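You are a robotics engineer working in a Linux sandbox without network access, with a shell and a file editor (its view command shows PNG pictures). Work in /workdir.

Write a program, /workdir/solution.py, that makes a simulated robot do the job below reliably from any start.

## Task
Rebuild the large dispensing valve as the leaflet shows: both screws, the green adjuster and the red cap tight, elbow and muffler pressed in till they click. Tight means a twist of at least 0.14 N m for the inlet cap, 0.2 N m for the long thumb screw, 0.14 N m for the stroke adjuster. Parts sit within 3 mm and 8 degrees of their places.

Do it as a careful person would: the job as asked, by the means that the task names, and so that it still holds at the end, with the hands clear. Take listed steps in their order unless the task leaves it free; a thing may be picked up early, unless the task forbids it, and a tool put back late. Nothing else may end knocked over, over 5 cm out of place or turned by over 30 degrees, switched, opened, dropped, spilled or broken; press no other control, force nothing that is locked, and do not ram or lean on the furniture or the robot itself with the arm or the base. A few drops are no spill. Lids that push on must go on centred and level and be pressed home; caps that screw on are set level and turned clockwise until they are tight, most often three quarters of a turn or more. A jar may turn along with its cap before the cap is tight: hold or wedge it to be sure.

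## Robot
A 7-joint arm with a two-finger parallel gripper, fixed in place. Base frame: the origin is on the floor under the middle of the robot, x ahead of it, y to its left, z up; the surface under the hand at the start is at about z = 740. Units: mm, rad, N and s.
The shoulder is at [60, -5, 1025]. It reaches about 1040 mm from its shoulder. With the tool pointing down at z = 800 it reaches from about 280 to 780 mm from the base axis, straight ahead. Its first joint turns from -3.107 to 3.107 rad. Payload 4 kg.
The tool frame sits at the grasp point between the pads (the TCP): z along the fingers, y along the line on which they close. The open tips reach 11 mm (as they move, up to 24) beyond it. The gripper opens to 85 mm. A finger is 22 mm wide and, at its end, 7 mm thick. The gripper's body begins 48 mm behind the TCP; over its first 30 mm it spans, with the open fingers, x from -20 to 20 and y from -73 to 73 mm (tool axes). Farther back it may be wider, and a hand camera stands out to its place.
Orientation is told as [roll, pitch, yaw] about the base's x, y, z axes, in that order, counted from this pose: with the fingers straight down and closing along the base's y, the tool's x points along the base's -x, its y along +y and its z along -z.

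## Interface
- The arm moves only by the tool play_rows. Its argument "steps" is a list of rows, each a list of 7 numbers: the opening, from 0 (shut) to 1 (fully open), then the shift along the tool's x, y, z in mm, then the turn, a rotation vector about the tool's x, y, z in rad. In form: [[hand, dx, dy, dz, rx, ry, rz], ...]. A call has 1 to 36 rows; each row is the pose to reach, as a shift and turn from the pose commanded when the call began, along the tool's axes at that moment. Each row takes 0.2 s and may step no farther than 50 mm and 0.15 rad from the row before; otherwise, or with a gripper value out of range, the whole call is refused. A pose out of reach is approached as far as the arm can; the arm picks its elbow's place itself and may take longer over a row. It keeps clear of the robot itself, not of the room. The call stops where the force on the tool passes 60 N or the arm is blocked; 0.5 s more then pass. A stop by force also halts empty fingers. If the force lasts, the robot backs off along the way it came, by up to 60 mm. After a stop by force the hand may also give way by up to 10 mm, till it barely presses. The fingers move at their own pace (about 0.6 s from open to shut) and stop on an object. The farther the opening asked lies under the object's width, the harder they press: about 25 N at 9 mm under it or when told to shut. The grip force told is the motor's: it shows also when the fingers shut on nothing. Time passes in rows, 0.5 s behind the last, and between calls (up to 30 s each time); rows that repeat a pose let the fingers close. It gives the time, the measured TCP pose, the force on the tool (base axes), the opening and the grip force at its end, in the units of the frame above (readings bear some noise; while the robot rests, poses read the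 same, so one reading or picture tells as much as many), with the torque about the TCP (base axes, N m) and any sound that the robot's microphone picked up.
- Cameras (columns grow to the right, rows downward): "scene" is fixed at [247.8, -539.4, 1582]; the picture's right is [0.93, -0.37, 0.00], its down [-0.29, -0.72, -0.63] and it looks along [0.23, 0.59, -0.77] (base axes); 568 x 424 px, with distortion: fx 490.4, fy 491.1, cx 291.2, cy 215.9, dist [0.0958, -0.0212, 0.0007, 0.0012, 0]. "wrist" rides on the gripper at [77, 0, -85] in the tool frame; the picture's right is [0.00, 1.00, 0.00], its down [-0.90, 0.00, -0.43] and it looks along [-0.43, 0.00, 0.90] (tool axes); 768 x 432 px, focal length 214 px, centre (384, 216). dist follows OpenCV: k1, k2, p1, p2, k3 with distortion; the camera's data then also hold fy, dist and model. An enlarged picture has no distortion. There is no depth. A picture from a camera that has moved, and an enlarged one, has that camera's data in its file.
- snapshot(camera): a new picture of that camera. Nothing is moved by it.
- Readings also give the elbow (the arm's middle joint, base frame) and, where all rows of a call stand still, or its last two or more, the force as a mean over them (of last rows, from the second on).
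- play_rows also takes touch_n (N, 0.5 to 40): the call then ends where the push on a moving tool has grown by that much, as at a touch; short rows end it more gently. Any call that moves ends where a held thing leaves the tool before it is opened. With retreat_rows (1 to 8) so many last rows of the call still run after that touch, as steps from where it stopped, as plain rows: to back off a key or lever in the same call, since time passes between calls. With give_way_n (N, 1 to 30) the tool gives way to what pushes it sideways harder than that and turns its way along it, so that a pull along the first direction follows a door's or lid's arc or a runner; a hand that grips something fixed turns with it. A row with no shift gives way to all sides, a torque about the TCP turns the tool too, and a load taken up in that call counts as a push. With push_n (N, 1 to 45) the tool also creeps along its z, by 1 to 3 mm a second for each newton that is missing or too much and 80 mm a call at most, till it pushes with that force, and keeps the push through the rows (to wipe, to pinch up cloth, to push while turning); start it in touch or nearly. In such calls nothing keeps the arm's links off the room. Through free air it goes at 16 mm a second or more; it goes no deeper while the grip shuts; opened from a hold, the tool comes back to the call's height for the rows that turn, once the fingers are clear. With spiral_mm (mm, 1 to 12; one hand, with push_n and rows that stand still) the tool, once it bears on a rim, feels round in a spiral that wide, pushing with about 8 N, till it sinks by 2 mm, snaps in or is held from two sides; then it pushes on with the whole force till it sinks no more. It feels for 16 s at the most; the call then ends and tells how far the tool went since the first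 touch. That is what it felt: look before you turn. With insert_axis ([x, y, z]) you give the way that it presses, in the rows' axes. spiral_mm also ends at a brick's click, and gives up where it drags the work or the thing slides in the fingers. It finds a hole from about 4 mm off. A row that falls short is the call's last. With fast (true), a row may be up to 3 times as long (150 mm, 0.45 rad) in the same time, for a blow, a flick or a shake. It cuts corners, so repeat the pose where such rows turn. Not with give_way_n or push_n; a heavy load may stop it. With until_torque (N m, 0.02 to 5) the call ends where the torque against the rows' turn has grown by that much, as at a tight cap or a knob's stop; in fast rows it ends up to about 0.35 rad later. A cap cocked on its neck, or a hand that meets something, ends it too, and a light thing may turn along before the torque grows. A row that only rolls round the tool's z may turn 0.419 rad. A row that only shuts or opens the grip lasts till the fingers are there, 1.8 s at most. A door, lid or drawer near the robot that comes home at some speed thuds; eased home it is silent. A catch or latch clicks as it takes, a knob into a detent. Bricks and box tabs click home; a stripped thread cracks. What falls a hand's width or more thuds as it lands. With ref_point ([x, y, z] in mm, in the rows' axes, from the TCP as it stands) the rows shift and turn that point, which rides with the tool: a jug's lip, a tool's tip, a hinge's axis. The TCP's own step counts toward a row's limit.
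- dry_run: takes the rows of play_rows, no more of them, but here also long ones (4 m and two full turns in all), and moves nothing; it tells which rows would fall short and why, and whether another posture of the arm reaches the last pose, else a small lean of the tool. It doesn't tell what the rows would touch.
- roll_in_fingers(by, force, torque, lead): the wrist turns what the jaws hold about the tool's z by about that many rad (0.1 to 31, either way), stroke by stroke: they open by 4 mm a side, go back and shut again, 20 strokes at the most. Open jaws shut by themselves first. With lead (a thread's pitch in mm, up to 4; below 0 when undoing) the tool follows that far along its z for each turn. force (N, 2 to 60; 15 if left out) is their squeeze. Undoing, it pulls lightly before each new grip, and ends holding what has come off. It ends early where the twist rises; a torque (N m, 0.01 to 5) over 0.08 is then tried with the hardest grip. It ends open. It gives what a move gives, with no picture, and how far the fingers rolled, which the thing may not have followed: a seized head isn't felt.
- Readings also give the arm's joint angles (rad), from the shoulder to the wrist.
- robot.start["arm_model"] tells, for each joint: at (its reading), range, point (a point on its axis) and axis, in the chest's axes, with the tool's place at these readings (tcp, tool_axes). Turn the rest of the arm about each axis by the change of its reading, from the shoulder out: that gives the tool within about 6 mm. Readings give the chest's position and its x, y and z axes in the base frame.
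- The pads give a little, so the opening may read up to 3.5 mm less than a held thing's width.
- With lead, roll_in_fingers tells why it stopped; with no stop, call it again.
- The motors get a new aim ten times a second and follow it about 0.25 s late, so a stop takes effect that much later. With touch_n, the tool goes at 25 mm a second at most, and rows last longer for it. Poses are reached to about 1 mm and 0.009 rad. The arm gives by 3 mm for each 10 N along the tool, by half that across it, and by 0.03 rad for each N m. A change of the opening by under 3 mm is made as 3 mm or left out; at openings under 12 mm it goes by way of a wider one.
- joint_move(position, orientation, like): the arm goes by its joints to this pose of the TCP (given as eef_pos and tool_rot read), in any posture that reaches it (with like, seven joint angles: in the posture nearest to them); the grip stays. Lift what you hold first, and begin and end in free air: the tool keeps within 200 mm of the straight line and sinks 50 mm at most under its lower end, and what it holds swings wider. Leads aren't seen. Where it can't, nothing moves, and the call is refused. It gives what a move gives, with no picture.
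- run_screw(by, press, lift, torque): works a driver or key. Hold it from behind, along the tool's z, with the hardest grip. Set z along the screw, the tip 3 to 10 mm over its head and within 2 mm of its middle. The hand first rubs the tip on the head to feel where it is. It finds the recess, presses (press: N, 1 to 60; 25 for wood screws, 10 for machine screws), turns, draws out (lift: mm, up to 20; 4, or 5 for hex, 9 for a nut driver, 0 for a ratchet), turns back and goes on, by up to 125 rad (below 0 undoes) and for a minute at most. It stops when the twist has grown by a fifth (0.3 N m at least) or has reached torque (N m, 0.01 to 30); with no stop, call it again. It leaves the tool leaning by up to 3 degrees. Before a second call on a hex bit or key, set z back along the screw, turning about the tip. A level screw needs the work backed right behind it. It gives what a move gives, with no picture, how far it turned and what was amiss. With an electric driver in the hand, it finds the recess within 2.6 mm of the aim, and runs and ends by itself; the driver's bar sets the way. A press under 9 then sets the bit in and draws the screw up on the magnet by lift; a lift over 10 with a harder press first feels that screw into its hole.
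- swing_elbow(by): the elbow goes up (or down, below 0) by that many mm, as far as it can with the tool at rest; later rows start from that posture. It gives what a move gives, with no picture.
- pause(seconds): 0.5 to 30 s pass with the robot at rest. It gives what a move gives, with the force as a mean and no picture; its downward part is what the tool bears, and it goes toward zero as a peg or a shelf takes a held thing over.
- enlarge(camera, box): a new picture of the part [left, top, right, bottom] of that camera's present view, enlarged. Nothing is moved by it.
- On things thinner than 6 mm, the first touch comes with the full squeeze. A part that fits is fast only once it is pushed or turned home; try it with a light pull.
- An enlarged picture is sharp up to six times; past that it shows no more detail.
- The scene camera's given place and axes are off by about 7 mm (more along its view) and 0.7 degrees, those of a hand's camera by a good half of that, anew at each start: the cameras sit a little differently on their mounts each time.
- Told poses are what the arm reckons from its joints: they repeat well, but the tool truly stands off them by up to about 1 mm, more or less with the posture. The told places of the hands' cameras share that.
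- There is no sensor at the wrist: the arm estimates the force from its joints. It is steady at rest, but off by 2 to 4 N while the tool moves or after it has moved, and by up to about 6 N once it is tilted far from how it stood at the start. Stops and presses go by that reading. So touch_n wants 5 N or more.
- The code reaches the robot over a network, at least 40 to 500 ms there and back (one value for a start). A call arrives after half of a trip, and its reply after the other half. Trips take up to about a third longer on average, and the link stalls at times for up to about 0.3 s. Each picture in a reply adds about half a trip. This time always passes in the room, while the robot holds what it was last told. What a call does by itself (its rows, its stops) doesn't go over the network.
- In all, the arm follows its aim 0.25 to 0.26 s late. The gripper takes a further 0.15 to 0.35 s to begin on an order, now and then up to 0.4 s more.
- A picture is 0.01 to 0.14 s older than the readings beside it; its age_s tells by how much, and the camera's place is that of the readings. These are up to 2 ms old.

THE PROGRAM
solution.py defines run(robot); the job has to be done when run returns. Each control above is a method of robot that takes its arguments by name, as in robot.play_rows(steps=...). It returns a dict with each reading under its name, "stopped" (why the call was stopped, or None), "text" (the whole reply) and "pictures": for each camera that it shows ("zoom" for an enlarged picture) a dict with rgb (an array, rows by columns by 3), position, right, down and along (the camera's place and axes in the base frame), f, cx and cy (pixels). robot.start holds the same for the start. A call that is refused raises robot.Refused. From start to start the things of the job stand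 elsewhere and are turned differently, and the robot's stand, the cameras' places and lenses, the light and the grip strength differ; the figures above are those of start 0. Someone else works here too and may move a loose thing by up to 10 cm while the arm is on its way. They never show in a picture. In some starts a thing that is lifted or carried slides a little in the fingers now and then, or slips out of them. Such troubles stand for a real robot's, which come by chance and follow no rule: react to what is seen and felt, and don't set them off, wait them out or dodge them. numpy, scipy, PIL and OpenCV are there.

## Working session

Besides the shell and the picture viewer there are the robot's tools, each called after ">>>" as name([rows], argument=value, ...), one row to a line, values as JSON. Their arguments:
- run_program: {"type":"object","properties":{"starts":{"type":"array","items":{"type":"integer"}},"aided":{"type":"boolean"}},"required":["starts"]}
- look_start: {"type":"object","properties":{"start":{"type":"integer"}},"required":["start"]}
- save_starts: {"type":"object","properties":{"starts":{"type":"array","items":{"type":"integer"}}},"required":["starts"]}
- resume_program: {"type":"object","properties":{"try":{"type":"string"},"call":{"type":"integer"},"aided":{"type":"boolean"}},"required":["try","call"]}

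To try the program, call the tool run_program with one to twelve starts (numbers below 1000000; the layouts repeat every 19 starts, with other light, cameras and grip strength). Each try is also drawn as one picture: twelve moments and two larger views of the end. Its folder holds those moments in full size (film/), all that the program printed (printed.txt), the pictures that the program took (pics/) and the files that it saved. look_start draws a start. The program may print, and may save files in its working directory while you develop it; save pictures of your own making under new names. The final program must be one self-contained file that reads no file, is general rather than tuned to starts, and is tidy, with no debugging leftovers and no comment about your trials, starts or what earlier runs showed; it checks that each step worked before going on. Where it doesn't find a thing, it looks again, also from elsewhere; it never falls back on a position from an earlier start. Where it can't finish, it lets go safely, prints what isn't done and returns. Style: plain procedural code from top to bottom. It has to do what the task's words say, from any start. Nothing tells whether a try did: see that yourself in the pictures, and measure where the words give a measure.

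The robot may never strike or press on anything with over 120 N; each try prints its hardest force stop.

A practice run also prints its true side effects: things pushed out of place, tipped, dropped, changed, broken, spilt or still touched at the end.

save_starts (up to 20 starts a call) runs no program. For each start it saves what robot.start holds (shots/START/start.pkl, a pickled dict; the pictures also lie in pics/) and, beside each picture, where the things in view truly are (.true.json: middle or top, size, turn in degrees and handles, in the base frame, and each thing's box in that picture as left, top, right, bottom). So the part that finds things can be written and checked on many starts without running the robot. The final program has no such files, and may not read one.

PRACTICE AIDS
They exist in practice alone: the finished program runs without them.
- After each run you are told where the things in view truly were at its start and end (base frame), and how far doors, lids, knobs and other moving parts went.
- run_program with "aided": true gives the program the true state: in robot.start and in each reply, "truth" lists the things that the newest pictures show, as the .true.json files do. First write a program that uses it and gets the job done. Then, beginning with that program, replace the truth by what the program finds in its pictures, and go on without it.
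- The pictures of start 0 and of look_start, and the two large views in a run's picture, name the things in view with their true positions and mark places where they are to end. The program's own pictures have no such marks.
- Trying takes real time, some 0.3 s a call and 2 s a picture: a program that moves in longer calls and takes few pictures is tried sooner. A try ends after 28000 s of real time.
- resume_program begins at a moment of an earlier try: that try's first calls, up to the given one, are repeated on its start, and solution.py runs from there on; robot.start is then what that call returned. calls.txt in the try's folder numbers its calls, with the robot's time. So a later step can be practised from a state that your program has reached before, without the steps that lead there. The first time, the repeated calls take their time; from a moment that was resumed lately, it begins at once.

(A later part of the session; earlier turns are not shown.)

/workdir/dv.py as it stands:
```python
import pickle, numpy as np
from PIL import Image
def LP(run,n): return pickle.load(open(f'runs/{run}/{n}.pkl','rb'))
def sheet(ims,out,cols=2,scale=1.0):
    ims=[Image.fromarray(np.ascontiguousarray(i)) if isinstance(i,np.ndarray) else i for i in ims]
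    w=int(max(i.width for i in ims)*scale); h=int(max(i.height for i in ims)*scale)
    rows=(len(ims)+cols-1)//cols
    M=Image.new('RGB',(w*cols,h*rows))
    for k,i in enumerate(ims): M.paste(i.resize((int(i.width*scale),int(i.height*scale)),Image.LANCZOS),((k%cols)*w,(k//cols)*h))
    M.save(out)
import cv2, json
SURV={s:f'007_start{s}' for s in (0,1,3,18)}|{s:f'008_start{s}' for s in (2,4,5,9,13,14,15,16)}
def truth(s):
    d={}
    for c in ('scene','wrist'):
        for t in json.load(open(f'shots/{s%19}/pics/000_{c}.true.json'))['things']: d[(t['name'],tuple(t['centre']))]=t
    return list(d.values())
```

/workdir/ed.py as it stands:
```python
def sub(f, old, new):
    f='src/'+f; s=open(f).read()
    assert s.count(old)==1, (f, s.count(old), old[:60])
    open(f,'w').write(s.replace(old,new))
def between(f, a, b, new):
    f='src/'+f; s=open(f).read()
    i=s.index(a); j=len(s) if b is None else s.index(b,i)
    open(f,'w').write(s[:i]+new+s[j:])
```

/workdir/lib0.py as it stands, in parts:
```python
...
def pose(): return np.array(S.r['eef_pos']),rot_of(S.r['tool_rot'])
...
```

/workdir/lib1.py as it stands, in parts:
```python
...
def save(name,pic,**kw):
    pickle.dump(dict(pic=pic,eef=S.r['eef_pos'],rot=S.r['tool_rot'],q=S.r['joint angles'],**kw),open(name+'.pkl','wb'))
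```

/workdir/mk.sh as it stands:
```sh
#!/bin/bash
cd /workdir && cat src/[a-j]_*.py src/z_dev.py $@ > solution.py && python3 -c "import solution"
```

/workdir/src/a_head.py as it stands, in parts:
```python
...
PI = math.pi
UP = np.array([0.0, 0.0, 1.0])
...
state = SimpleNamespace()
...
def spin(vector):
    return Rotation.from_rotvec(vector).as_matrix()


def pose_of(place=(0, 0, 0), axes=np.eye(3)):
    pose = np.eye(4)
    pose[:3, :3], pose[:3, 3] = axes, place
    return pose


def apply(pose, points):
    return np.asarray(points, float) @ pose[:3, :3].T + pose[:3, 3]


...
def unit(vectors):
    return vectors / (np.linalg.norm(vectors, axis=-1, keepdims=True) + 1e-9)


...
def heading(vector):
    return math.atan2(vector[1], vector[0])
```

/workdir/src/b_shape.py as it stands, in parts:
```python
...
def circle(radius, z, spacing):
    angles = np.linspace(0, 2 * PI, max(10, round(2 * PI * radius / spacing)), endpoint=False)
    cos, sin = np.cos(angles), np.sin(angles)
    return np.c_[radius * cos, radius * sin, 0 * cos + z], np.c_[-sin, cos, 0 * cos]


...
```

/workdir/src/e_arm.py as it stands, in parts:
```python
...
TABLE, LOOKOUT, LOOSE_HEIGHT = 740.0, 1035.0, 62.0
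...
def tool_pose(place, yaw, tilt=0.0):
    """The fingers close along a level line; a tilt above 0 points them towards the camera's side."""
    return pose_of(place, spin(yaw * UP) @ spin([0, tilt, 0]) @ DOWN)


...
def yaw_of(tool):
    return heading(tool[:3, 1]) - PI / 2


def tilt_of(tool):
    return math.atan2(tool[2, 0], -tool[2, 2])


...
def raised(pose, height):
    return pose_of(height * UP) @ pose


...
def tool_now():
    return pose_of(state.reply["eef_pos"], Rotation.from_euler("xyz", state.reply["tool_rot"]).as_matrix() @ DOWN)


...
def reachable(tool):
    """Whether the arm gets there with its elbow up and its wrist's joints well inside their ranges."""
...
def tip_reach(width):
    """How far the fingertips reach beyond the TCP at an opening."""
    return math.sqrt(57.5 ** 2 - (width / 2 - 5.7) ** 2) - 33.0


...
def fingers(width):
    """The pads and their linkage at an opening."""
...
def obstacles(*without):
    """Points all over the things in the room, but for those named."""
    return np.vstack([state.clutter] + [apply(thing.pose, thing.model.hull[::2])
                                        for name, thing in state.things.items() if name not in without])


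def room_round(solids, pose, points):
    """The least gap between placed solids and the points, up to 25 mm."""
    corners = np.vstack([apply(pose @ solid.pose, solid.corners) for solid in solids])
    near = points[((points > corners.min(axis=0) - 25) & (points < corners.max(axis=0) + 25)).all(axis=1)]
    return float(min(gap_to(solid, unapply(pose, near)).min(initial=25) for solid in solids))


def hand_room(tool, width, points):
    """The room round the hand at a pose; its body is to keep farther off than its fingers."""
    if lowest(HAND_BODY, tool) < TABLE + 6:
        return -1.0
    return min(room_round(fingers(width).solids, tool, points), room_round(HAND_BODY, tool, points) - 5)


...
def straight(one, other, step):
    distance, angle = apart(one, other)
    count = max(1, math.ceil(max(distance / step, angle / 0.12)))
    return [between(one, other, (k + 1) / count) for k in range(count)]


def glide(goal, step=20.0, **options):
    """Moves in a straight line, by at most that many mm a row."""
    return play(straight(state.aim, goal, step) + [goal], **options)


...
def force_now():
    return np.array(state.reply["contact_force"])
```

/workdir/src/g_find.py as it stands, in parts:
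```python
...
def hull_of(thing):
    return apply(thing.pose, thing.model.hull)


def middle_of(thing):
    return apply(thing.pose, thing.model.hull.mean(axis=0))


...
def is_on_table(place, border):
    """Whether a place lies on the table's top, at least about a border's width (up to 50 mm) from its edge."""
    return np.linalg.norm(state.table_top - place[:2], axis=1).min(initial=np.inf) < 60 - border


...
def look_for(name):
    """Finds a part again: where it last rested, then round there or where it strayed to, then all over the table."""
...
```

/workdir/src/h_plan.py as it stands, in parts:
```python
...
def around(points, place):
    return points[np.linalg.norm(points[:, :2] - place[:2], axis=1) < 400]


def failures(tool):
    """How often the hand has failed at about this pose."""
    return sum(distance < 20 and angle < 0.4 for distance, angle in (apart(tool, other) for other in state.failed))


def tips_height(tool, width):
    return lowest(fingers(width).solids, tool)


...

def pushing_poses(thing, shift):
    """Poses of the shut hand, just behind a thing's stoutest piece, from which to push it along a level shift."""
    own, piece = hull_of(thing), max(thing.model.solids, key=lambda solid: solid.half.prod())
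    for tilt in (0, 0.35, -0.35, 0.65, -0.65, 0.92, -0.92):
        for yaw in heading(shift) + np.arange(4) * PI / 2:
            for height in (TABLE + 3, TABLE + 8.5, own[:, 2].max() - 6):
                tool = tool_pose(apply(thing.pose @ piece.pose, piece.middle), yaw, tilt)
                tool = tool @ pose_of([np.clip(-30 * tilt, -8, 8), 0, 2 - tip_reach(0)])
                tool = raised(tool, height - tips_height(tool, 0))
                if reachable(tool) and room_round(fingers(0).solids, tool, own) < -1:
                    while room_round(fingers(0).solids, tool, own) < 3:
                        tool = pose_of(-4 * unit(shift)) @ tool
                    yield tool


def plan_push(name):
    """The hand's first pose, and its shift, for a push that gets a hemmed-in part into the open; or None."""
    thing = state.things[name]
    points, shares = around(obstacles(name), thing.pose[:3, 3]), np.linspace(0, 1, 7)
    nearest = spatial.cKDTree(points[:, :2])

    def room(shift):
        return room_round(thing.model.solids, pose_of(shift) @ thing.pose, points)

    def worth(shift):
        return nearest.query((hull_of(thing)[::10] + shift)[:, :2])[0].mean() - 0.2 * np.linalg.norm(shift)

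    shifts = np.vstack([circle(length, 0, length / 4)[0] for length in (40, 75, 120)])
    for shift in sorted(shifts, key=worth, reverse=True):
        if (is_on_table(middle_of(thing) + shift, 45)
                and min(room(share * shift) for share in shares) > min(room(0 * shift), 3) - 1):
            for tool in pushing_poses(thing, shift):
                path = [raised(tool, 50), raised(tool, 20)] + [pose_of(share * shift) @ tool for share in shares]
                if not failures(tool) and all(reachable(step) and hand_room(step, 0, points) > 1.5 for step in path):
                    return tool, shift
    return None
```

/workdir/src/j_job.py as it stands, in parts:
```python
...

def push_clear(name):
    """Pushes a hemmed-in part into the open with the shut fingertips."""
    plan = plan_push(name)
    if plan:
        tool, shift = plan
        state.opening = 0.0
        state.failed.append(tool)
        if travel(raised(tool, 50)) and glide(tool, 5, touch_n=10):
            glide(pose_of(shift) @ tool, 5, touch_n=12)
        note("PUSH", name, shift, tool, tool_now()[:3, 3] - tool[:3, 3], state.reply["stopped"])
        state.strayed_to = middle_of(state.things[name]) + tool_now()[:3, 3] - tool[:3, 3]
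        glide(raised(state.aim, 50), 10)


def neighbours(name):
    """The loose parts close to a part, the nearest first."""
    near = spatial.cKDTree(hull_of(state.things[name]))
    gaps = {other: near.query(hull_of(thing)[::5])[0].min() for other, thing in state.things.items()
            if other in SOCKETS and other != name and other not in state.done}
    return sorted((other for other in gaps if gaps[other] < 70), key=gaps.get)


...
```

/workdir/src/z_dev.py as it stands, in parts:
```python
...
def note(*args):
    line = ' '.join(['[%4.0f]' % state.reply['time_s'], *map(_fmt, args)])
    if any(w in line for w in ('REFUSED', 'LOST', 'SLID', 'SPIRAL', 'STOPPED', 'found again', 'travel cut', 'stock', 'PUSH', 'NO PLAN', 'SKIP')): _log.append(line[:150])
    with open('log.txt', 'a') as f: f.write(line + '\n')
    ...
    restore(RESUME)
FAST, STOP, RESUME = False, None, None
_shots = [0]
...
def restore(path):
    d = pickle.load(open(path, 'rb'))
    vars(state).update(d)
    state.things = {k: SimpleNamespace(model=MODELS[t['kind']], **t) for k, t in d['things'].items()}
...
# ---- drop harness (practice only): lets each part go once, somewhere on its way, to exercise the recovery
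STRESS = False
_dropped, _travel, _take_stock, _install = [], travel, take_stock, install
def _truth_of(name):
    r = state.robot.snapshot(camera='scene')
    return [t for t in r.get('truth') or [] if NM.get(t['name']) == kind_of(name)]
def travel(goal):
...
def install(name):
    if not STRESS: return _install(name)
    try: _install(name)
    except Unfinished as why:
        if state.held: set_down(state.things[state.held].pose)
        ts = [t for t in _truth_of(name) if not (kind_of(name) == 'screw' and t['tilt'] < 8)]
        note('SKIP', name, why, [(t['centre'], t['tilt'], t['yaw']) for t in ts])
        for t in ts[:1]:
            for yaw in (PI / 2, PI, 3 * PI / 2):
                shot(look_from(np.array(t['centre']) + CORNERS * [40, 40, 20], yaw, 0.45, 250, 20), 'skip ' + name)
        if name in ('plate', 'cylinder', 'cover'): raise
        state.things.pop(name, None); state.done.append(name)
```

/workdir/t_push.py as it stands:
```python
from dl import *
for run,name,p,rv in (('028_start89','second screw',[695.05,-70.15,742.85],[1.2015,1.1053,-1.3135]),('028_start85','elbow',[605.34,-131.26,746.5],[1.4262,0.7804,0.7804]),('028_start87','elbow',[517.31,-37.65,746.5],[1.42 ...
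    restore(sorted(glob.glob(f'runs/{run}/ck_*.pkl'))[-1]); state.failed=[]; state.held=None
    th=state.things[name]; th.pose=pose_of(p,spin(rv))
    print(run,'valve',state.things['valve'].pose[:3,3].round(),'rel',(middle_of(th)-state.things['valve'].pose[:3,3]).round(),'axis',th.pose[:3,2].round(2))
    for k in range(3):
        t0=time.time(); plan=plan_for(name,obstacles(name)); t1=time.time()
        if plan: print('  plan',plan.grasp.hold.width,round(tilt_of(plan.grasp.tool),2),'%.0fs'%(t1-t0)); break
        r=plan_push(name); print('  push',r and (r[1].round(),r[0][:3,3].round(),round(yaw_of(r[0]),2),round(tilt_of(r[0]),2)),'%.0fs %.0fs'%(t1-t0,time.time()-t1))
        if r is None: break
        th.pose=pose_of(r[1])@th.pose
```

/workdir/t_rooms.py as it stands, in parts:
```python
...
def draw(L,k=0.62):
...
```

```bash
cd /workdir; sed -i 's/np.clip(-30 \* tilt, -8, 8), 0, 2 - tip_reach(0)/np.clip(30 * tilt, -8, 8), 0, 2 - tip_reach(0)/' src/h_plan.py; ./mk.sh; python3 t_push.py; cat > t_tmp.py <<'E'
from dl import *
run,name,p,rv=('028_start85','elbow',[605.34,-131.26,746.5],[1.4262,0.7804,0.7804])
restore(sorted(glob.glob(f'runs/{run}/ck_*.pkl'))[-1]); state.failed=[]; state.held=None
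th=state.things[name]; th.pose=pose_of(p,spin(rv))
points=around(obstacles(name),th.pose[:3,3])
print({k:(middle_of(t)-state.things['valve'].pose[:3,3]).round().tolist() for k,t in state.things.items() if k in('muffler','cover','tall rack')})
for shift in circle(60,0,30)[0]:
    print(shift.round(),[round(room_round(th.model.solids,pose_of(s*shift)@th.pose,points),1) for s in (0,.15,.3,.6,1)])
    best=[]
    for tool in pushing_poses(th,shift):
        path=[raised(tool,50),raised(tool,20)]+[pose_of(s*shift)@tool for s in (0,.5,1)]
        r=[round(hand_room(s,0,points),1) for s in path]; best.append((min(r[2:]),r,round(tilt_of(tool),2),round(yaw_of(tool),2)))
    print('    ',sorted(best)[-2:])
E
python3 t_tmp.py
```

```text
028_start89 valve [618.  80. 812.] rel [  70. -234.  -62.] axis [-0.08 -0.99  0.09]
  push (array([  3., -40.,   0.]), array([ 684., -149.,  784.]), -3.08, 0.0) 2s 20s
  push None 2s 20s
028_start85 valve [618. -69. 812.] rel [ 11. -72. -65.] axis [ 0.84 -0.54 -0.  ]
  push None 5s 42s
028_start87 valve [518.  30. 812.] rel [ 23. -78. -65.] axis [ 0.84 -0.55  0.  ]
  push None 5s 37s
{'cover': [0.0, -38.0, 71.0], 'tall rack': [101.0, -230.0, -52.0], 'muffler': [-100.0, 59.0, -63.0]}
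[60.  0.  0.] [0.3, 0.4, 0.8, 1.1, 5.7]
     [(-1.0, [-0.6, -9.2, -1.0, -1.0, -1.0], -0.92, 1.57), (-1.0, [-0.1, -9.7, -1.0, -1.0, -1.0], -0.92, 1.57)]
[53. 28.  0.] [0.3, -2.6, -3.8, -5.2, -2.2]
     [(-1.0, [-24.0, -1.0, -1.0, -1.0, -1.0], -0.92, -1.09), (-1.0, [-23.8, -24.0, -1.0, -1.0, -1.0], -0.92, -1.09)]
[34. 49.  0.] [0.3, -3.4, -5.6, -5.8, -6.3]
     [(-1.0, [5.2, -7.7, -1.0, -1.0, -1.0], -0.92, 0.97), (-1.0, [5.3, -1.0, -1.0, -1.0, -1.0], -0.92, 0.97)]
[ 7. 60.  0.] [0.3, -4.2, -6.3, 0.2, 0.2]
     [(-1.0, [12.5, 1.1, -1.0, -1.0, -1.0], -0.92, 1.45), (-1.0, [14.0, -1.0, -1.0, -1.0, -1.0], -0.92, 1.45)]
[-21.  56.   0.] [0.3, -3.4, -6.3, 0.2, 0.2]
     [(-1.0, [-41.6, -42.6, -1.0, -1.0, -1.0], -0.92, -1.21), (-1.0, [-40.1, -1.0, -1.0, -1.0, -1.0], -0.92, -1.21)]
[-45.  40.   0.] [0.3, -1.7, -5.3, -3.7, -4.9]
     [(-1.0, [-4.9, -14.4, -1.0, -1.0, -1.0], -0.92, 0.85), (-1.0, [-4.0, -14.8, -1.0, -1.0, -1.0], -0.92, 0.85)]
[-58.  14.   0.] [0.3, -0.4, -2.4, -4.3, -4.2]
     [(-1.0, [-2.2, -9.2, -1.0, -1.0, -1.0], -0.92, 1.33), (-1.0, [-1.3, -10.0, -1.0, -1.0, -1.0], -0.92, 1.33)]
[-58. -14.   0.] [0.3, 2.6, 5.0, 8.7, 14.4]
     [(-1.0, [-42.9, -43.0, -1.0, -1.0, -1.0], -0.92, -1.33), (-1.0, [-42.5, -42.8, -1.0, -1.0, -1.0], -0.92, -1.33)]
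[-45. -40.   0.] [0.3, 6.3, 12.2, 24.0, 25.0]
     [(-1.0, [-29.9, -24.2, -1.0, -1.0, -1.0], -0.92, 0.72), (-1.0, [-29.0, -25.4, -1.0, -1.0, -1.0], -0.92, 0.72)]
[-21. -56.   0.] [0.3, 8.8, 17.0, 25.0, 25.0]
     [(-1.0, [-25.0, -26.2, -1.0, -1.0, -1.0], -0.92, -1.93), (-1.0, [-25.0, -22.0, -1.0, -1.0, -1.0], -0.92, 1.21)]
[  7. -60.   0.] [0.3, 9.2, 18.2, 25.0, 25.0]
     [(-1.0, [-21.0, -20.8, -1.0, -1.0, -1.0], -0.92, -4.59), (-1.0, [-18.1, -20.8, -1.0, -1.0, -1.0], -0.92, -4.59)]
[ 34. -49.   0.] [0.3, 7.6, 15.0, 25.0, 25.0]
     [(-1.0, [-3.7, -6.2, -1.0, -1.0, -1.0], -0.92, 0.6), (-1.0, [-2.8, -8.7, -1.0, -1.0, -1.0], -0.92, 0.6)]
[ 53. -28.   0.] [0.3, 4.7, 8.7, 17.4, 25.0]
     [(-1.0, [-4.6, -11.0, -1.0, -1.0, -1.0], -0.92, 1.09), (-1.0, [-3.6, -11.9, -1.0, -1.0, -1.0], -0.92, 1.09)]
```

```bash
cd /workdir; cat > /tmp/e3.py <<'E'
from ed import *
between('h_plan.py','def pushing_poses(thing, shift):',None,'''def pushing_poses(thing, shift):
    """Poses of the shut hand, just behind a thing's stoutest piece, from which to push it along a level shift."""
    own, piece = hull_of(thing), max(thing.model.solids, key=lambda solid: solid.half.prod())
    for tilt in (0, 0.35, -0.35, 0.6, -0.6, -0.8, 0.92):
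        for yaw in heading(shift) + np.array([0, 2, 4, 6, 1, 3, 5, 7]) * PI / 4:
            for height in (TABLE + 3, TABLE + 8.5, own[:, 2].max() - 6):
                tool = tool_pose(apply(thing.pose @ piece.pose, piece.middle), yaw, tilt)
                tool = tool @ pose_of([np.clip(30 * tilt, -8, 8), 0, 2 - tip_reach(0)])
                tool = raised(tool, height - tips_height(tool, 0))
                if reachable(tool) and room_round(fingers(0).solids, tool, own) < -1:
                    while room_round(fingers(0).solids, tool, own) < 3:
                        tool = pose_of(-4 * unit(shift)) @ tool
                    yield tool


def plan_push(name):
    """The hand's poses (over, behind and after) for a push that gets a hemmed-in part into the open, or None."""
    thing = state.things[name]
    points, shares = around(obstacles(name), thing.pose[:3, 3]), np.linspace(0, 1, 7)
    nearest = spatial.cKDTree(points[:, :2])

    def room(shift):
        return room_round(thing.model.solids, pose_of(shift) @ thing.pose, points)

    def worth(shift):
        return nearest.query((hull_of(thing)[::10] + shift)[:, :2])[0].mean() - 0.2 * np.linalg.norm(shift)

    shifts = [shift for length in (45, 100) for shift in circle(length, 0, length / 4)[0]
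              if is_on_table(middle_of(thing) + shift, 45)
              and min(room(share * shift) for share in shares) > min(room(0 * shift), 3) - 1]
    for shift in sorted(shifts, key=worth, reverse=True):
        for tool in pushing_poses(thing, shift):
            over, after = raised(tool, 15) @ pose_of(-45 * UP), pose_of(shift) @ tool
            path = [between(tool, end, share) for share in shares for end in (after, over)]
            if not failures(tool) and all(hand_room(step, 0, points) > 1.5 and reachable(step) for step in path):
                return over, tool, after
    return None
''')
between('j_job.py','def push_clear(name):','def neighbours','''def push_clear(name):
    """Pushes a hemmed-in part into the open with the shut fingertips."""
    plan = plan_push(name)
    if plan:
        over, behind, after = plan
        state.opening = 0.0
        state.failed.append(behind)
        if travel(over) and glide(behind, 5, touch_n=10):
            glide(after, 5, touch_n=12)
        note("PUSH", name, after[:3, 3] - behind[:3, 3], yaw_of(behind), tilt_of(behind), tool_now()[:3, 3] - behind[:3, 3], state.reply["stopped"])
        state.strayed_to = middle_of(state.things[name]) + tool_now()[:3, 3] - behind[:3, 3]
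        glide(pose_of(over[:3, 3] - behind[:3, 3]) @ state.aim, 5, touch_n=12)


''')
s=open('t_push.py').read().replace("(r[1].round(),r[0][:3,3].round(),round(yaw_of(r[0]),2),round(tilt_of(r[0]),2))","((r[2]-r[1])[:3,3].round(),r[1][:3,3].round(),round(yaw_of(r[0]),2),round(tilt_of(r[0]),2))").replace("pose_of(r[1])@","pose_of((r[2]-r[1])[:3,3])@")
open('t_push.py','w').write(s)
E
PYTHONPATH=. python3 /tmp/e3.py; ./mk.sh; python3 t_push.py
```

```text
028_start89 valve [618.  80. 812.] rel [  70. -234.  -62.] axis [-0.08 -0.99  0.09]
  push None 4s 30s
028_start85 valve [618. -69. 812.] rel [ 11. -72. -65.] axis [ 0.84 -0.54 -0.  ]
  push None 5s 69s
028_start87 valve [518.  30. 812.] rel [ 23. -78. -65.] axis [ 0.84 -0.55  0.  ]
  push None 8s 54s
```

```bash
cd /workdir; cat > t_tmp.py <<'E'
from dl import *
run,name,p,rv=('028_start89','second screw',[695.05,-70.15,742.85],[1.2015,1.1053,-1.3135])
restore(sorted(glob.glob(f'runs/{run}/ck_*.pkl'))[-1]); state.failed=[]; state.held=None
th=state.things[name]; th.pose=pose_of(p,spin(rv))
points=around(obstacles(name),th.pose[:3,3])
print({k:(middle_of(t)).round().tolist() for k,t in state.things.items() if k not in state.done})
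for shift in circle(45,0,45/4)[0]:
    rr=[round(room_round(th.model.solids,pose_of(s*shift)@th.pose,points),1) for s in (0,.15,.3,.6,1)]
    if min(rr)<2: continue
    print(shift.round(),rr,is_on_table(middle_of(th)+shift,45))
    best=[]
    for tool in pushing_poses(th,shift):
        path=[raised(tool, 15) @ pose_of(-45 * UP)]+[pose_of(s*shift)@tool for s in (0,.5,1)]
        r=[round(hand_room(s,0,points),1) for s in path]; best.append((min(r),r,round(tilt_of(tool),2),round(yaw_of(tool),2),tool[:3,3].round().tolist(),[reachable(s) for s in path]))
    print('    ',sorted(best)[-1:])
from t_rooms import draw
Image.fromarray(draw(13,1.0)).save('v/o.png')
E
python3 t_tmp.py
```

```text
{'valve': [618.0, 108.0, 770.0], 'low rack': [718.0, 344.0, 748.0], 'tall rack': [718.0, -150.0, 760.0], 'muffler': [417.0, 339.0, 749.0], 'adjuster': [693.0, 162.0, 753.0], 'elbow': [776.0, 338.0, 746.0], 'second screw': [688.0, -154.0, 750.0]}
[-8. 44.  0.] [4.5, 5.7, 6.9, 9.5, 12.8] True
     [(1.1, [20.0, 1.1, 4.8, 8.7], 0.92, -2.17, [682.0, -212.0, 783.0], [True, True, True, True])]
[-19.  41.   0.] [4.5, 7.3, 10.2, 15.9, 23.5] True
     [(-1.0, [20.0, -1.0, -1.0, -1.0], -0.8, 0.44, [687.0, -207.0, 773.0], [True, True, True, True])]
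[-29.  35.   0.] [4.5, 8.7, 13.0, 21.5, 25.0] True
     [(-1.0, [18.1, -1.0, -1.0, -1.0], -0.8, 0.69, [693.0, -206.0, 773.0], [True, True, True, True])]
[-36.  26.   0.] [4.5, 10.0, 15.4, 25.0, 25.0] True
     [(-1.0, [13.5, -1.0, -1.0, -1.0], -0.8, 0.94, [702.0, -206.0, 773.0], [True, True, True, True])]
[-42.  17.   0.] [4.5, 10.7, 16.9, 25.0, 25.0] True
     [(-1.0, [13.0, -1.0, -1.0, -1.0], -0.8, 0.41, [713.0, -200.0, 773.0], [True, True, True, True])]
[-45.   6.   0.] [4.5, 11.1, 17.8, 25.0, 25.0] True
     [(-1.0, [11.2, -1.0, -1.0, -1.0], -0.8, 0.66, [713.0, -192.0, 773.0], [True, True, True, True])]
[-45.  -6.   0.] [4.5, 11.1, 17.7, 25.0, 25.0] True
     [(-1.0, [11.0, -1.0, -1.0, -1.0], -0.8, 0.91, [715.0, -185.0, 773.0], [True, True, True, True])]
[-42. -17.   0.] [4.5, 10.6, 17.0, 25.0, 25.0] True
     [(-1.0, [15.8, -1.0, -1.0, -1.0], -0.8, 0.38, [710.0, -172.0, 773.0], [True, True, True, True])]
[-36. -26.   0.] [4.5, 9.9, 15.4, 25.0, 25.0] True
     [(-1.0, [14.9, -1.0, -1.0, -1.0], -0.8, 0.63, [707.0, -166.0, 773.0], [True, True, True, True])]
[-29. -35.   0.] [4.5, 8.8, 13.0, 21.6, 25.0] True
     [(-1.0, [14.5, -1.0, -1.0, -1.0], -0.8, 0.88, [702.0, -162.0, 773.0], [True, True, True, True])]
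[-19. -41.   0.] [4.5, 7.3, 10.3, 16.0, 23.6] True
     [(-1.0, [13.2, -1.0, -1.0, -1.0], -0.8, 1.13, [698.0, -155.0, 773.0], [True, True, True, True])]
[ -8. -44.   0.] [4.5, 5.7, 7.0, 9.4, 12.9] True
     [(-0.3, [20.0, -0.3, 2.2, 6.1], 0.92, -2.54, [680.0, -165.0, 783.0], [True, True, True, True])]
```

```bash
cd /workdir; cat > /tmp/e4.py <<'E'
from ed import *
between('h_plan.py','def pushing_poses(thing, shift):',None,'''def slides(thing, points):
    """The level shifts by which a thing can slide over the table, the one that frees it best first."""
    nearest, rolls = spatial.cKDTree(points[:, :2]), abs(thing.pose[2, 2]) < 0.5 and thing.kind != "elbow"

    def room(shift):
        return room_round(thing.model.solids, pose_of(shift) @ thing.pose, points)

    def worth(shift):
        return nearest.query((hull_of(thing)[::10] + shift)[:, :2])[0].mean() - 0.2 * np.linalg.norm(shift)

    return sorted((shift for length in (45, 100) for shift in circle(length, 0, length * PI / 12)[0]
                   if not (rolls and abs(unit(shift) @ thing.pose[:3, 2]) < 0.85)
                   and is_on_table(middle_of(thing) + shift, 45)
                   and min(room(share * shift) for share in np.linspace(0, 1, 9)) > min(room(0 * shift), 3) - 1),
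                  key=worth, reverse=True)


def plan_drag(name):
    """The poses of the shut hand (over, on and after) in which a fingertip drags a part into the open, or None."""
    thing = state.things[name]
    points, piece = around(obstacles(name), thing.pose[:3, 3]), max(thing.model.solids, key=lambda solid: solid.half.prod())
    corners = apply(thing.pose @ piece.pose, piece.corners)
    top = corners[corners[:, 2] > corners[:, 2].max() - 1].mean(axis=0)

    def is_clear(one, other):
        return all(hand_room(tool, 0, points) > 2 and reachable(tool) for tool in straight(one, other, 12))

    tools = [tool_pose(top, yaw, tilt) @ pose_of([np.clip(60 * tilt, -11, 11), 0, -tip_reach(0)])
             for tilt in TILTS for yaw in np.arange(16) * PI / 8]
    ways = [(raised(tool, 15) @ pose_of(-45 * UP), tool) for tool in tools]
    ways = [(over, tool) for over, tool in ways if not failures(tool) and is_clear(over, tool)]
    return next(((over, tool, pose_of(shift) @ tool) for shift in slides(thing, points) for over, tool in ways
                 if is_clear(tool, pose_of(shift) @ tool)), None)
''')
between('j_job.py','def push_clear(name):','def neighbours','''def drag_clear(name):
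    """Drags a hemmed-in part into the open, with the shut fingertips on its top."""
    plan = plan_drag(name)
    if plan is None:
        return
    over, on, after = plan
    state.opening = 0.0
    state.failed.append(on)
    if travel(over) and glide(raised(on, 5), 5, touch_n=10):
        glide(raised(on, -4), 1.2, touch_n=6)
        note("touch", tool_now()[:3, 3] - on[:3, 3], force_now(), state.reply["stopped"])
        glide(raised(state.aim, -1.5))
        note("bear", tool_now()[:3, 3] - on[:3, 3], force_now())
        glide(raised(after, state.aim[2, 3] - after[2, 3]), 5, touch_n=20)
    note("DRAG", name, after[:3, 3] - on[:3, 3], yaw_of(on), tilt_of(on), tool_now()[:3, 3] - on[:3, 3], force_now(), state.reply["stopped"])
    state.strayed_to = middle_of(state.things[name]) + tool_now()[:3, 3] - on[:3, 3]
    glide(pose_of(over[:3, 3] - on[:3, 3]) @ state.aim, 5, touch_n=12)


''')
sub('j_job.py','                push_clear(name)','                drag_clear(name)')
sub('z_dev.py',"'PUSH'","'DRAG'")
s=open('t_push.py').read().replace("plan_push","plan_drag")
open('t_push.py','w').write(s)
E
PYTHONPATH=. python3 /tmp/e4.py; ./mk.sh; python3 t_push.py; grep -h "\] press" runs/027*/log.txt | head -5 | cut -c1-200
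```

```text
028_start89 valve [618.  80. 812.] rel [  70. -234.  -62.] axis [-0.08 -0.99  0.09]
  push (array([-50., -87.,   0.]), array([ 685., -187.,  789.]), 1.18, 0.0) 4s 2s
  plan 24.8 0.5 0s
028_start85 valve [618. -69. 812.] rel [ 11. -72. -65.] axis [ 0.84 -0.54 -0.  ]
  push None 5s 2s
028_start87 valve [518.  30. 812.] rel [ 23. -78. -65.] axis [ 0.84 -0.55  0.  ]
  push None 6s 2s
[1438] press elbow [-0.01, 0.01, -1.28] [-0.3, 0.7, 0.0] stopped in row 17: the force on the tool changed by as much as was asked; the commanded pose now lies on the row's line, as far along as the to
[1541] press muffler [0.31, -0.29, -1.58] [-7.4, 1.9, 20.4] None snap
[1464] press elbow [0.65, -0.01, -1.81] [-6.4, 1.4, 21.4] None snap
[1513] press muffler [0.77, -0.21, -1.61] [-5.9, 3.1, 20.6] None snap
[1506] press elbow [0.64, 0.38, -1.63] [-4.7, -0.7, 18.8] None snap
```

```bash
cd /workdir; cat > t_tmp.py <<'E'
from dl import *
run,name,p,rv=('028_start85','elbow',[605.34,-131.26,746.5],[1.4262,0.7804,0.7804])
restore(sorted(glob.glob(f'runs/{run}/ck_*.pkl'))[-1]); state.failed=[]; state.held=None
th=state.things[name]; th.pose=pose_of(p,spin(rv))
points=around(obstacles(name),th.pose[:3,3])
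piece=max(th.model.solids, key=lambda solid: solid.half.prod()); corners = apply(th.pose @ piece.pose, piece.corners)
top = corners[corners[:, 2] > corners[:, 2].max() - 1].mean(axis=0); print(top-state.things['valve'].pose[:3,3])
for tilt in (-.92,-.8,-.65,-.5,.5,.65,.8,.92):
    out=[]
    for yaw in np.arange(16)*PI/8:
        tool=tool_pose(top, yaw, tilt) @ pose_of([np.clip(60 * tilt, -11, 11), 0, -tip_reach(0)])
        out.append('%4.0f%s'%(hand_room(tool,0,points),' ' if reachable(tool) else '*'))
    print(tilt,''.join(out))
print(len(slides(th,points)))
E
python3 t_tmp.py
```

```text
[  7.98237746 -75.48043475 -59.15519035]
-0.92   -1*  -1*  -1   -1   -1   -1*  -1*  -1*  -1*  -1*  -1*  -1   -1   -1   -1*  -1*
-0.8  -15* -20* -20  -21  -19  -21* -28* -11*  -4* -11* -20* -35  -43  -43  -29* -20*
-0.65  -19* -21  -25  -24  -20  -21  -21* -20* -16* -20* -26  -38  -53  -43  -35* -27*
-0.5  -29* -35  -43  -39  -35  -37  -33  -24* -17* -24  -34  -43  -54  -45  -43  -35*
0.5  -29* -28  -34  -43  -54  -45  -43  -35* -29  -35  -43  -39  -35  -37  -33* -29*
0.65  -28* -27* -26  -38  -53  -43  -35* -29* -29* -28  -27  -27  -27  -27  -27* -28*
0.8  -15* -18* -23* -35  -43  -43  -29* -26* -26* -25* -26  -29  -29  -25* -23* -18*
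0.92  -26* -13* -17* -31  -42  -43  -27* -21* -17* -20* -26  -27  -25  -24* -18* -11*
25
```

```bash
cd /workdir; cat > /tmp/e5.py <<'E'
from ed import *
sub('z_dev.py',"""    try: _install(name)
""","""    try:
        for other in DRAGS.get(name, ()):
            before = _truth_of(other); drag_clear(other); after = _truth_of(other)
            note('DRAG truth', other, [(t['centre'], t['tilt'], t['yaw']) for t in before + after]); look_for(other)
        _install(name)
""")
sub('z_dev.py',"STRESS = False\n","STRESS, DRAGS = True, {'cap': ['elbow', 'piston', 'adjuster']}\n")
sub('z_dev.py',"FAST, STOP, RESUME = False, None, None","FAST, STOP, RESUME = True, 'plate', None")
E
PYTHONPATH=. python3 /tmp/e5.py; ./mk.sh; python3 -c "import solution"
```

```text
(no output)
```

>>> run_program(starts=[107,96], aided=true)

```text
start 107: the program ran to its end; ended at 973 s after 534 calls; force stops 0; side effects: none; picture: runs/029_start107/film.png
truly, at the start (base frame, mm): carbide seat middle [513.0, 146.0, 749.0], turned -102.0 degrees; lantern ring middle [460.0, 75.0, 747.0], turned -25.0 degrees; stem packing middle [617.0, 71.0, 746.0], turned -124.0 degrees; isolator plate middle [404.0, -62.0, 746.0], turned 40.0 degrees; air cylinder middle [411.0, -381.0, 767.0], turned -136.0 degrees; buffer ring middle [630.0, -161.0, 746.0], turned -6.0 degrees; closing spring middle [664.0, -15.0, 753.0], turned 89.0 degrees; spring cup middle [412.0, 188.0, 745.0], turned -173.0 degrees; cylinder cover middle [555.0, -321.0, 755.0], turned 51.0 degrees; inlet strainer middle [599.0, 136.0, 754.0], turned -19.0 degrees; needle piston middle [472.0, -203.0, 754.0], turned -61.0 degrees; inlet cap middle [503.0, 234.0, 755.0], turned 178.0 degrees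; long thumb screw middle [668.0, -238.0, 803.0], turned -90.0 degrees; long thumb screw middle [668.0, -362.0, 803.0], turned -90.0 degrees; stroke adjuster middle [615.0, 323.0, 751.0], turned 61.0 degrees; air elbow middle [453.0, 245.0, 746.0], turned -34.0 degrees
truly, at the end (base frame, mm): carbide seat middle [528.0, -216.0, 751.0], turned 21.0 degrees; lantern ring middle [433.0, 84.0, 751.0], turned -168.0 degrees; isolator plate middle [404.0, -62.0, 746.0], turned 40.0 degrees; air cylinder middle [411.0, -381.0, 767.0], turned -136.0 degrees; buffer ring middle [630.0, -161.0, 746.0], turned -6.0 degrees; closing spring middle [532.0, 130.0, 753.0], turned 122.0 degrees; spring cup middle [412.0, 188.0, 745.0], turned -173.0 degrees; cylinder cover middle [555.0, -321.0, 755.0], turned 51.0 degrees; needle piston middle [429.0, -212.0, 754.0], turned -61.0 degrees; inlet cap middle [568.0, 12.0, 836.0], turned 8.0 degrees; long thumb screw middle [668.0, -238.0, 803.0], turned -90.0 degrees; long thumb screw middle [668.0, -362.0, 803.0], turned -90.0 degrees; stroke adjuster middle [622.0, 324.0, 750.0], turned 3.0 degrees; air elbow middle [457.0, 242.0, 746.0], turned -33.0 degrees; exhaust muffler middle [566.0, 208.0, 749.0], turned -97.0 degrees
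[ 113] stock {'piston': 0.29, 'adjuster': 0.19} missing []
[ 148] LOST strainer 28.50 None None
[ 153] found again strainer <[581.43, 52.23, 747.2] [-1.2082, 1.2099, 1.2082]> 0.31
[ 218] DRAG elbow [-38.97, 22.5, 0.0] 0.00 0.00 [-39.47, 22.64, -0.99] [-0.2, -0.9, -0.4] None
[ 222] DRAG truth elbow [([453.0, 245.0, 746.0], 90, -34.0), ([457.0, 242.0, 746.0], 90, -33.0)]
[ 228] found again elbow <[441.44, 230.52, 746.5] [-1.5201, 0.4661, -0.4661]> 0.44
[ 248] DRAG piston [-43.47, -11.65, 0.0] 0.00 0.00 [-42.68, -11.53, -0.63] [3.2, -0.5, 4.1] None
[ 252] DRAG truth piston [([472.0, -203.0, 754.0], 90, -61.0), ([429.0, -212.0, 754.0], 90, -61.0)]
[ 258] found again piston <[470.35, -188.8, 754.6] [1.912, 0.5371, -1.912]> 0.29
[ 279] DRAG adjuster [-22.5, -38.97, 0.0] 0.00 0.00 [-23.64, -38.95, -5.23] [0.3, -0.5, 0.9] None
[ 282] DRAG truth adjuster [([615.0, 323.0, 751.0], 76, 61.0), ([622.0, 324.0, 750.0], 75, 3.0)]
[ 289] found again adjuster <[629.0, 347.6, 744.66] [1.2159, 0.8952, -1.5573]> 0.33
done 5

start 96: the program ran to its end; ended at 1488 s after 656 calls; force stops 0; side effects: none; picture: runs/029_start96/film.png
truly, at the start (base frame, mm): carbide seat middle [449.0, 313.0, 749.0], turned -85.0 degrees; lantern ring middle [517.0, 475.0, 747.0], turned 151.0 degrees; stem packing middle [666.0, 469.0, 746.0], turned 11.0 degrees; isolator plate middle [448.0, -233.0, 746.0], turned -88.0 degrees; air cylinder middle [493.0, -24.0, 767.0], turned 76.0 degrees; buffer ring middle [316.0, 24.0, 746.0], turned 42.0 degrees; closing spring middle [459.0, 237.0, 753.0], turned -41.0 degrees; spring cup middle [377.0, 385.0, 745.0], turned 9.0 degrees; cylinder cover middle [376.0, 149.0, 755.0], turned 156.0 degrees; inlet strainer middle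 [669.0, 22.0, 754.0], turned -155.0 degrees; needle piston middle [386.0, -14.0, 754.0], turned -170.0 degrees; inlet cap middle [456.0, 406.0, 755.0], turned -165.0 degrees; long thumb screw middle [618.0, -38.0, 803.0], turned -90.0 degrees; long thumb screw middle [618.0, -162.0, 803.0], turned -90.0 degrees; stroke adjuster middle [397.0, 242.0, 750.0], turned -138.0 degrees; air elbow middle [665.0, 158.0, 746.0], turned -73.0 degrees
truly, at the end (base frame, mm): carbide seat middle [509.0, 178.0, 821.0], turned 178.0 degrees; stem packing middle [518.0, 130.0, 799.0], turned -163.0 degrees; isolator plate middle [448.0, -233.0, 746.0], turned -88.0 degrees; air cylinder middle [493.0, -24.0, 767.0], turned 76.0 degrees; buffer ring middle [316.0, 24.0, 746.0], turned 42.0 degrees; closing spring middle [459.0, 237.0, 753.0], turned -41.0 degrees; spring cup middle [377.0, 385.0, 745.0], turned 9.0 degrees; cylinder cover middle [376.0, 149.0, 755.0], turned 156.0 degrees; inlet strainer middle [755.0, -110.0, 747.0], turned -144.0 degrees; needle piston middle [373.0, -62.0, 755.0], turned -171.0 degrees; inlet cap middle [518.0, 212.0, 835.0], turned -3.0 degrees; long thumb screw middle [618.0, -38.0, 803.0], turned -90.0 degrees; long thumb screw middle [618.0, -162.0, 803.0], turned -90.0 degrees; stroke adjuster middle [398.0, 240.0, 751.0], turned -108.0 degrees; air elbow middle [698.0, 232.0, 746.0], turned -69.0 degrees; exhaust muffler middle [587.0, 371.0, 749.0], turned -175.0 degrees
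[ 132] stock {} missing []
[ 174] LOST strainer 28.40 None None
[ 194] found again strainer <[651.15, 146.72, 747.2] [-2.1155, 0.2137, 2.1155]> 0.13
[ 411] SKIP strainer the strainer can't be got into its place [([755.0, -110.0, 747.0], 90, -144.0)]
[ 447] DRAG elbow [-22.5, -38.97, 0.0] 0.79 0.00 [-22.24, -38.81, -4.99] [1.4, 2.7, 0.3] None
[ 450] DRAG truth elbow [([698.0, 232.0, 746.0], 90, -69.0), ([698.0, 232.0, 746.0], 90, -69.0)]
[ 458] found again elbow <[679.28, 232.11, 746.5] [-1.3482, 0.9612, -0.9612]> 0.39
[ 482] DRAG piston [-25.88, -96.59, 0.0] 0.79 0.00 [-25.98, -96.07, -2.13] [1.5, 2.2, 0.6] None
[ 486] DRAG truth piston [([386.0, -14.0, 754.0], 90, -170.0), ([373.0, -62.0, 755.0], 90, -171.0)]
[ 492] found again piston <[382.05, -107.95, 754.6] [-1.3285, 1.1275, 1.3285]> 0.31
[ 515] DRAG adjuster [-11.65, 43.47, 0.0] 0.00 0.00 [-11.94, 43.56, -3.33] [0.7, -0.3, 0.1] None
[ 518] DRAG truth adjuster [([397.0, 242.0, 750.0], 76, -138.0), ([398.0, 240.0, 751.0], 76, -108.0)]
done 5
```

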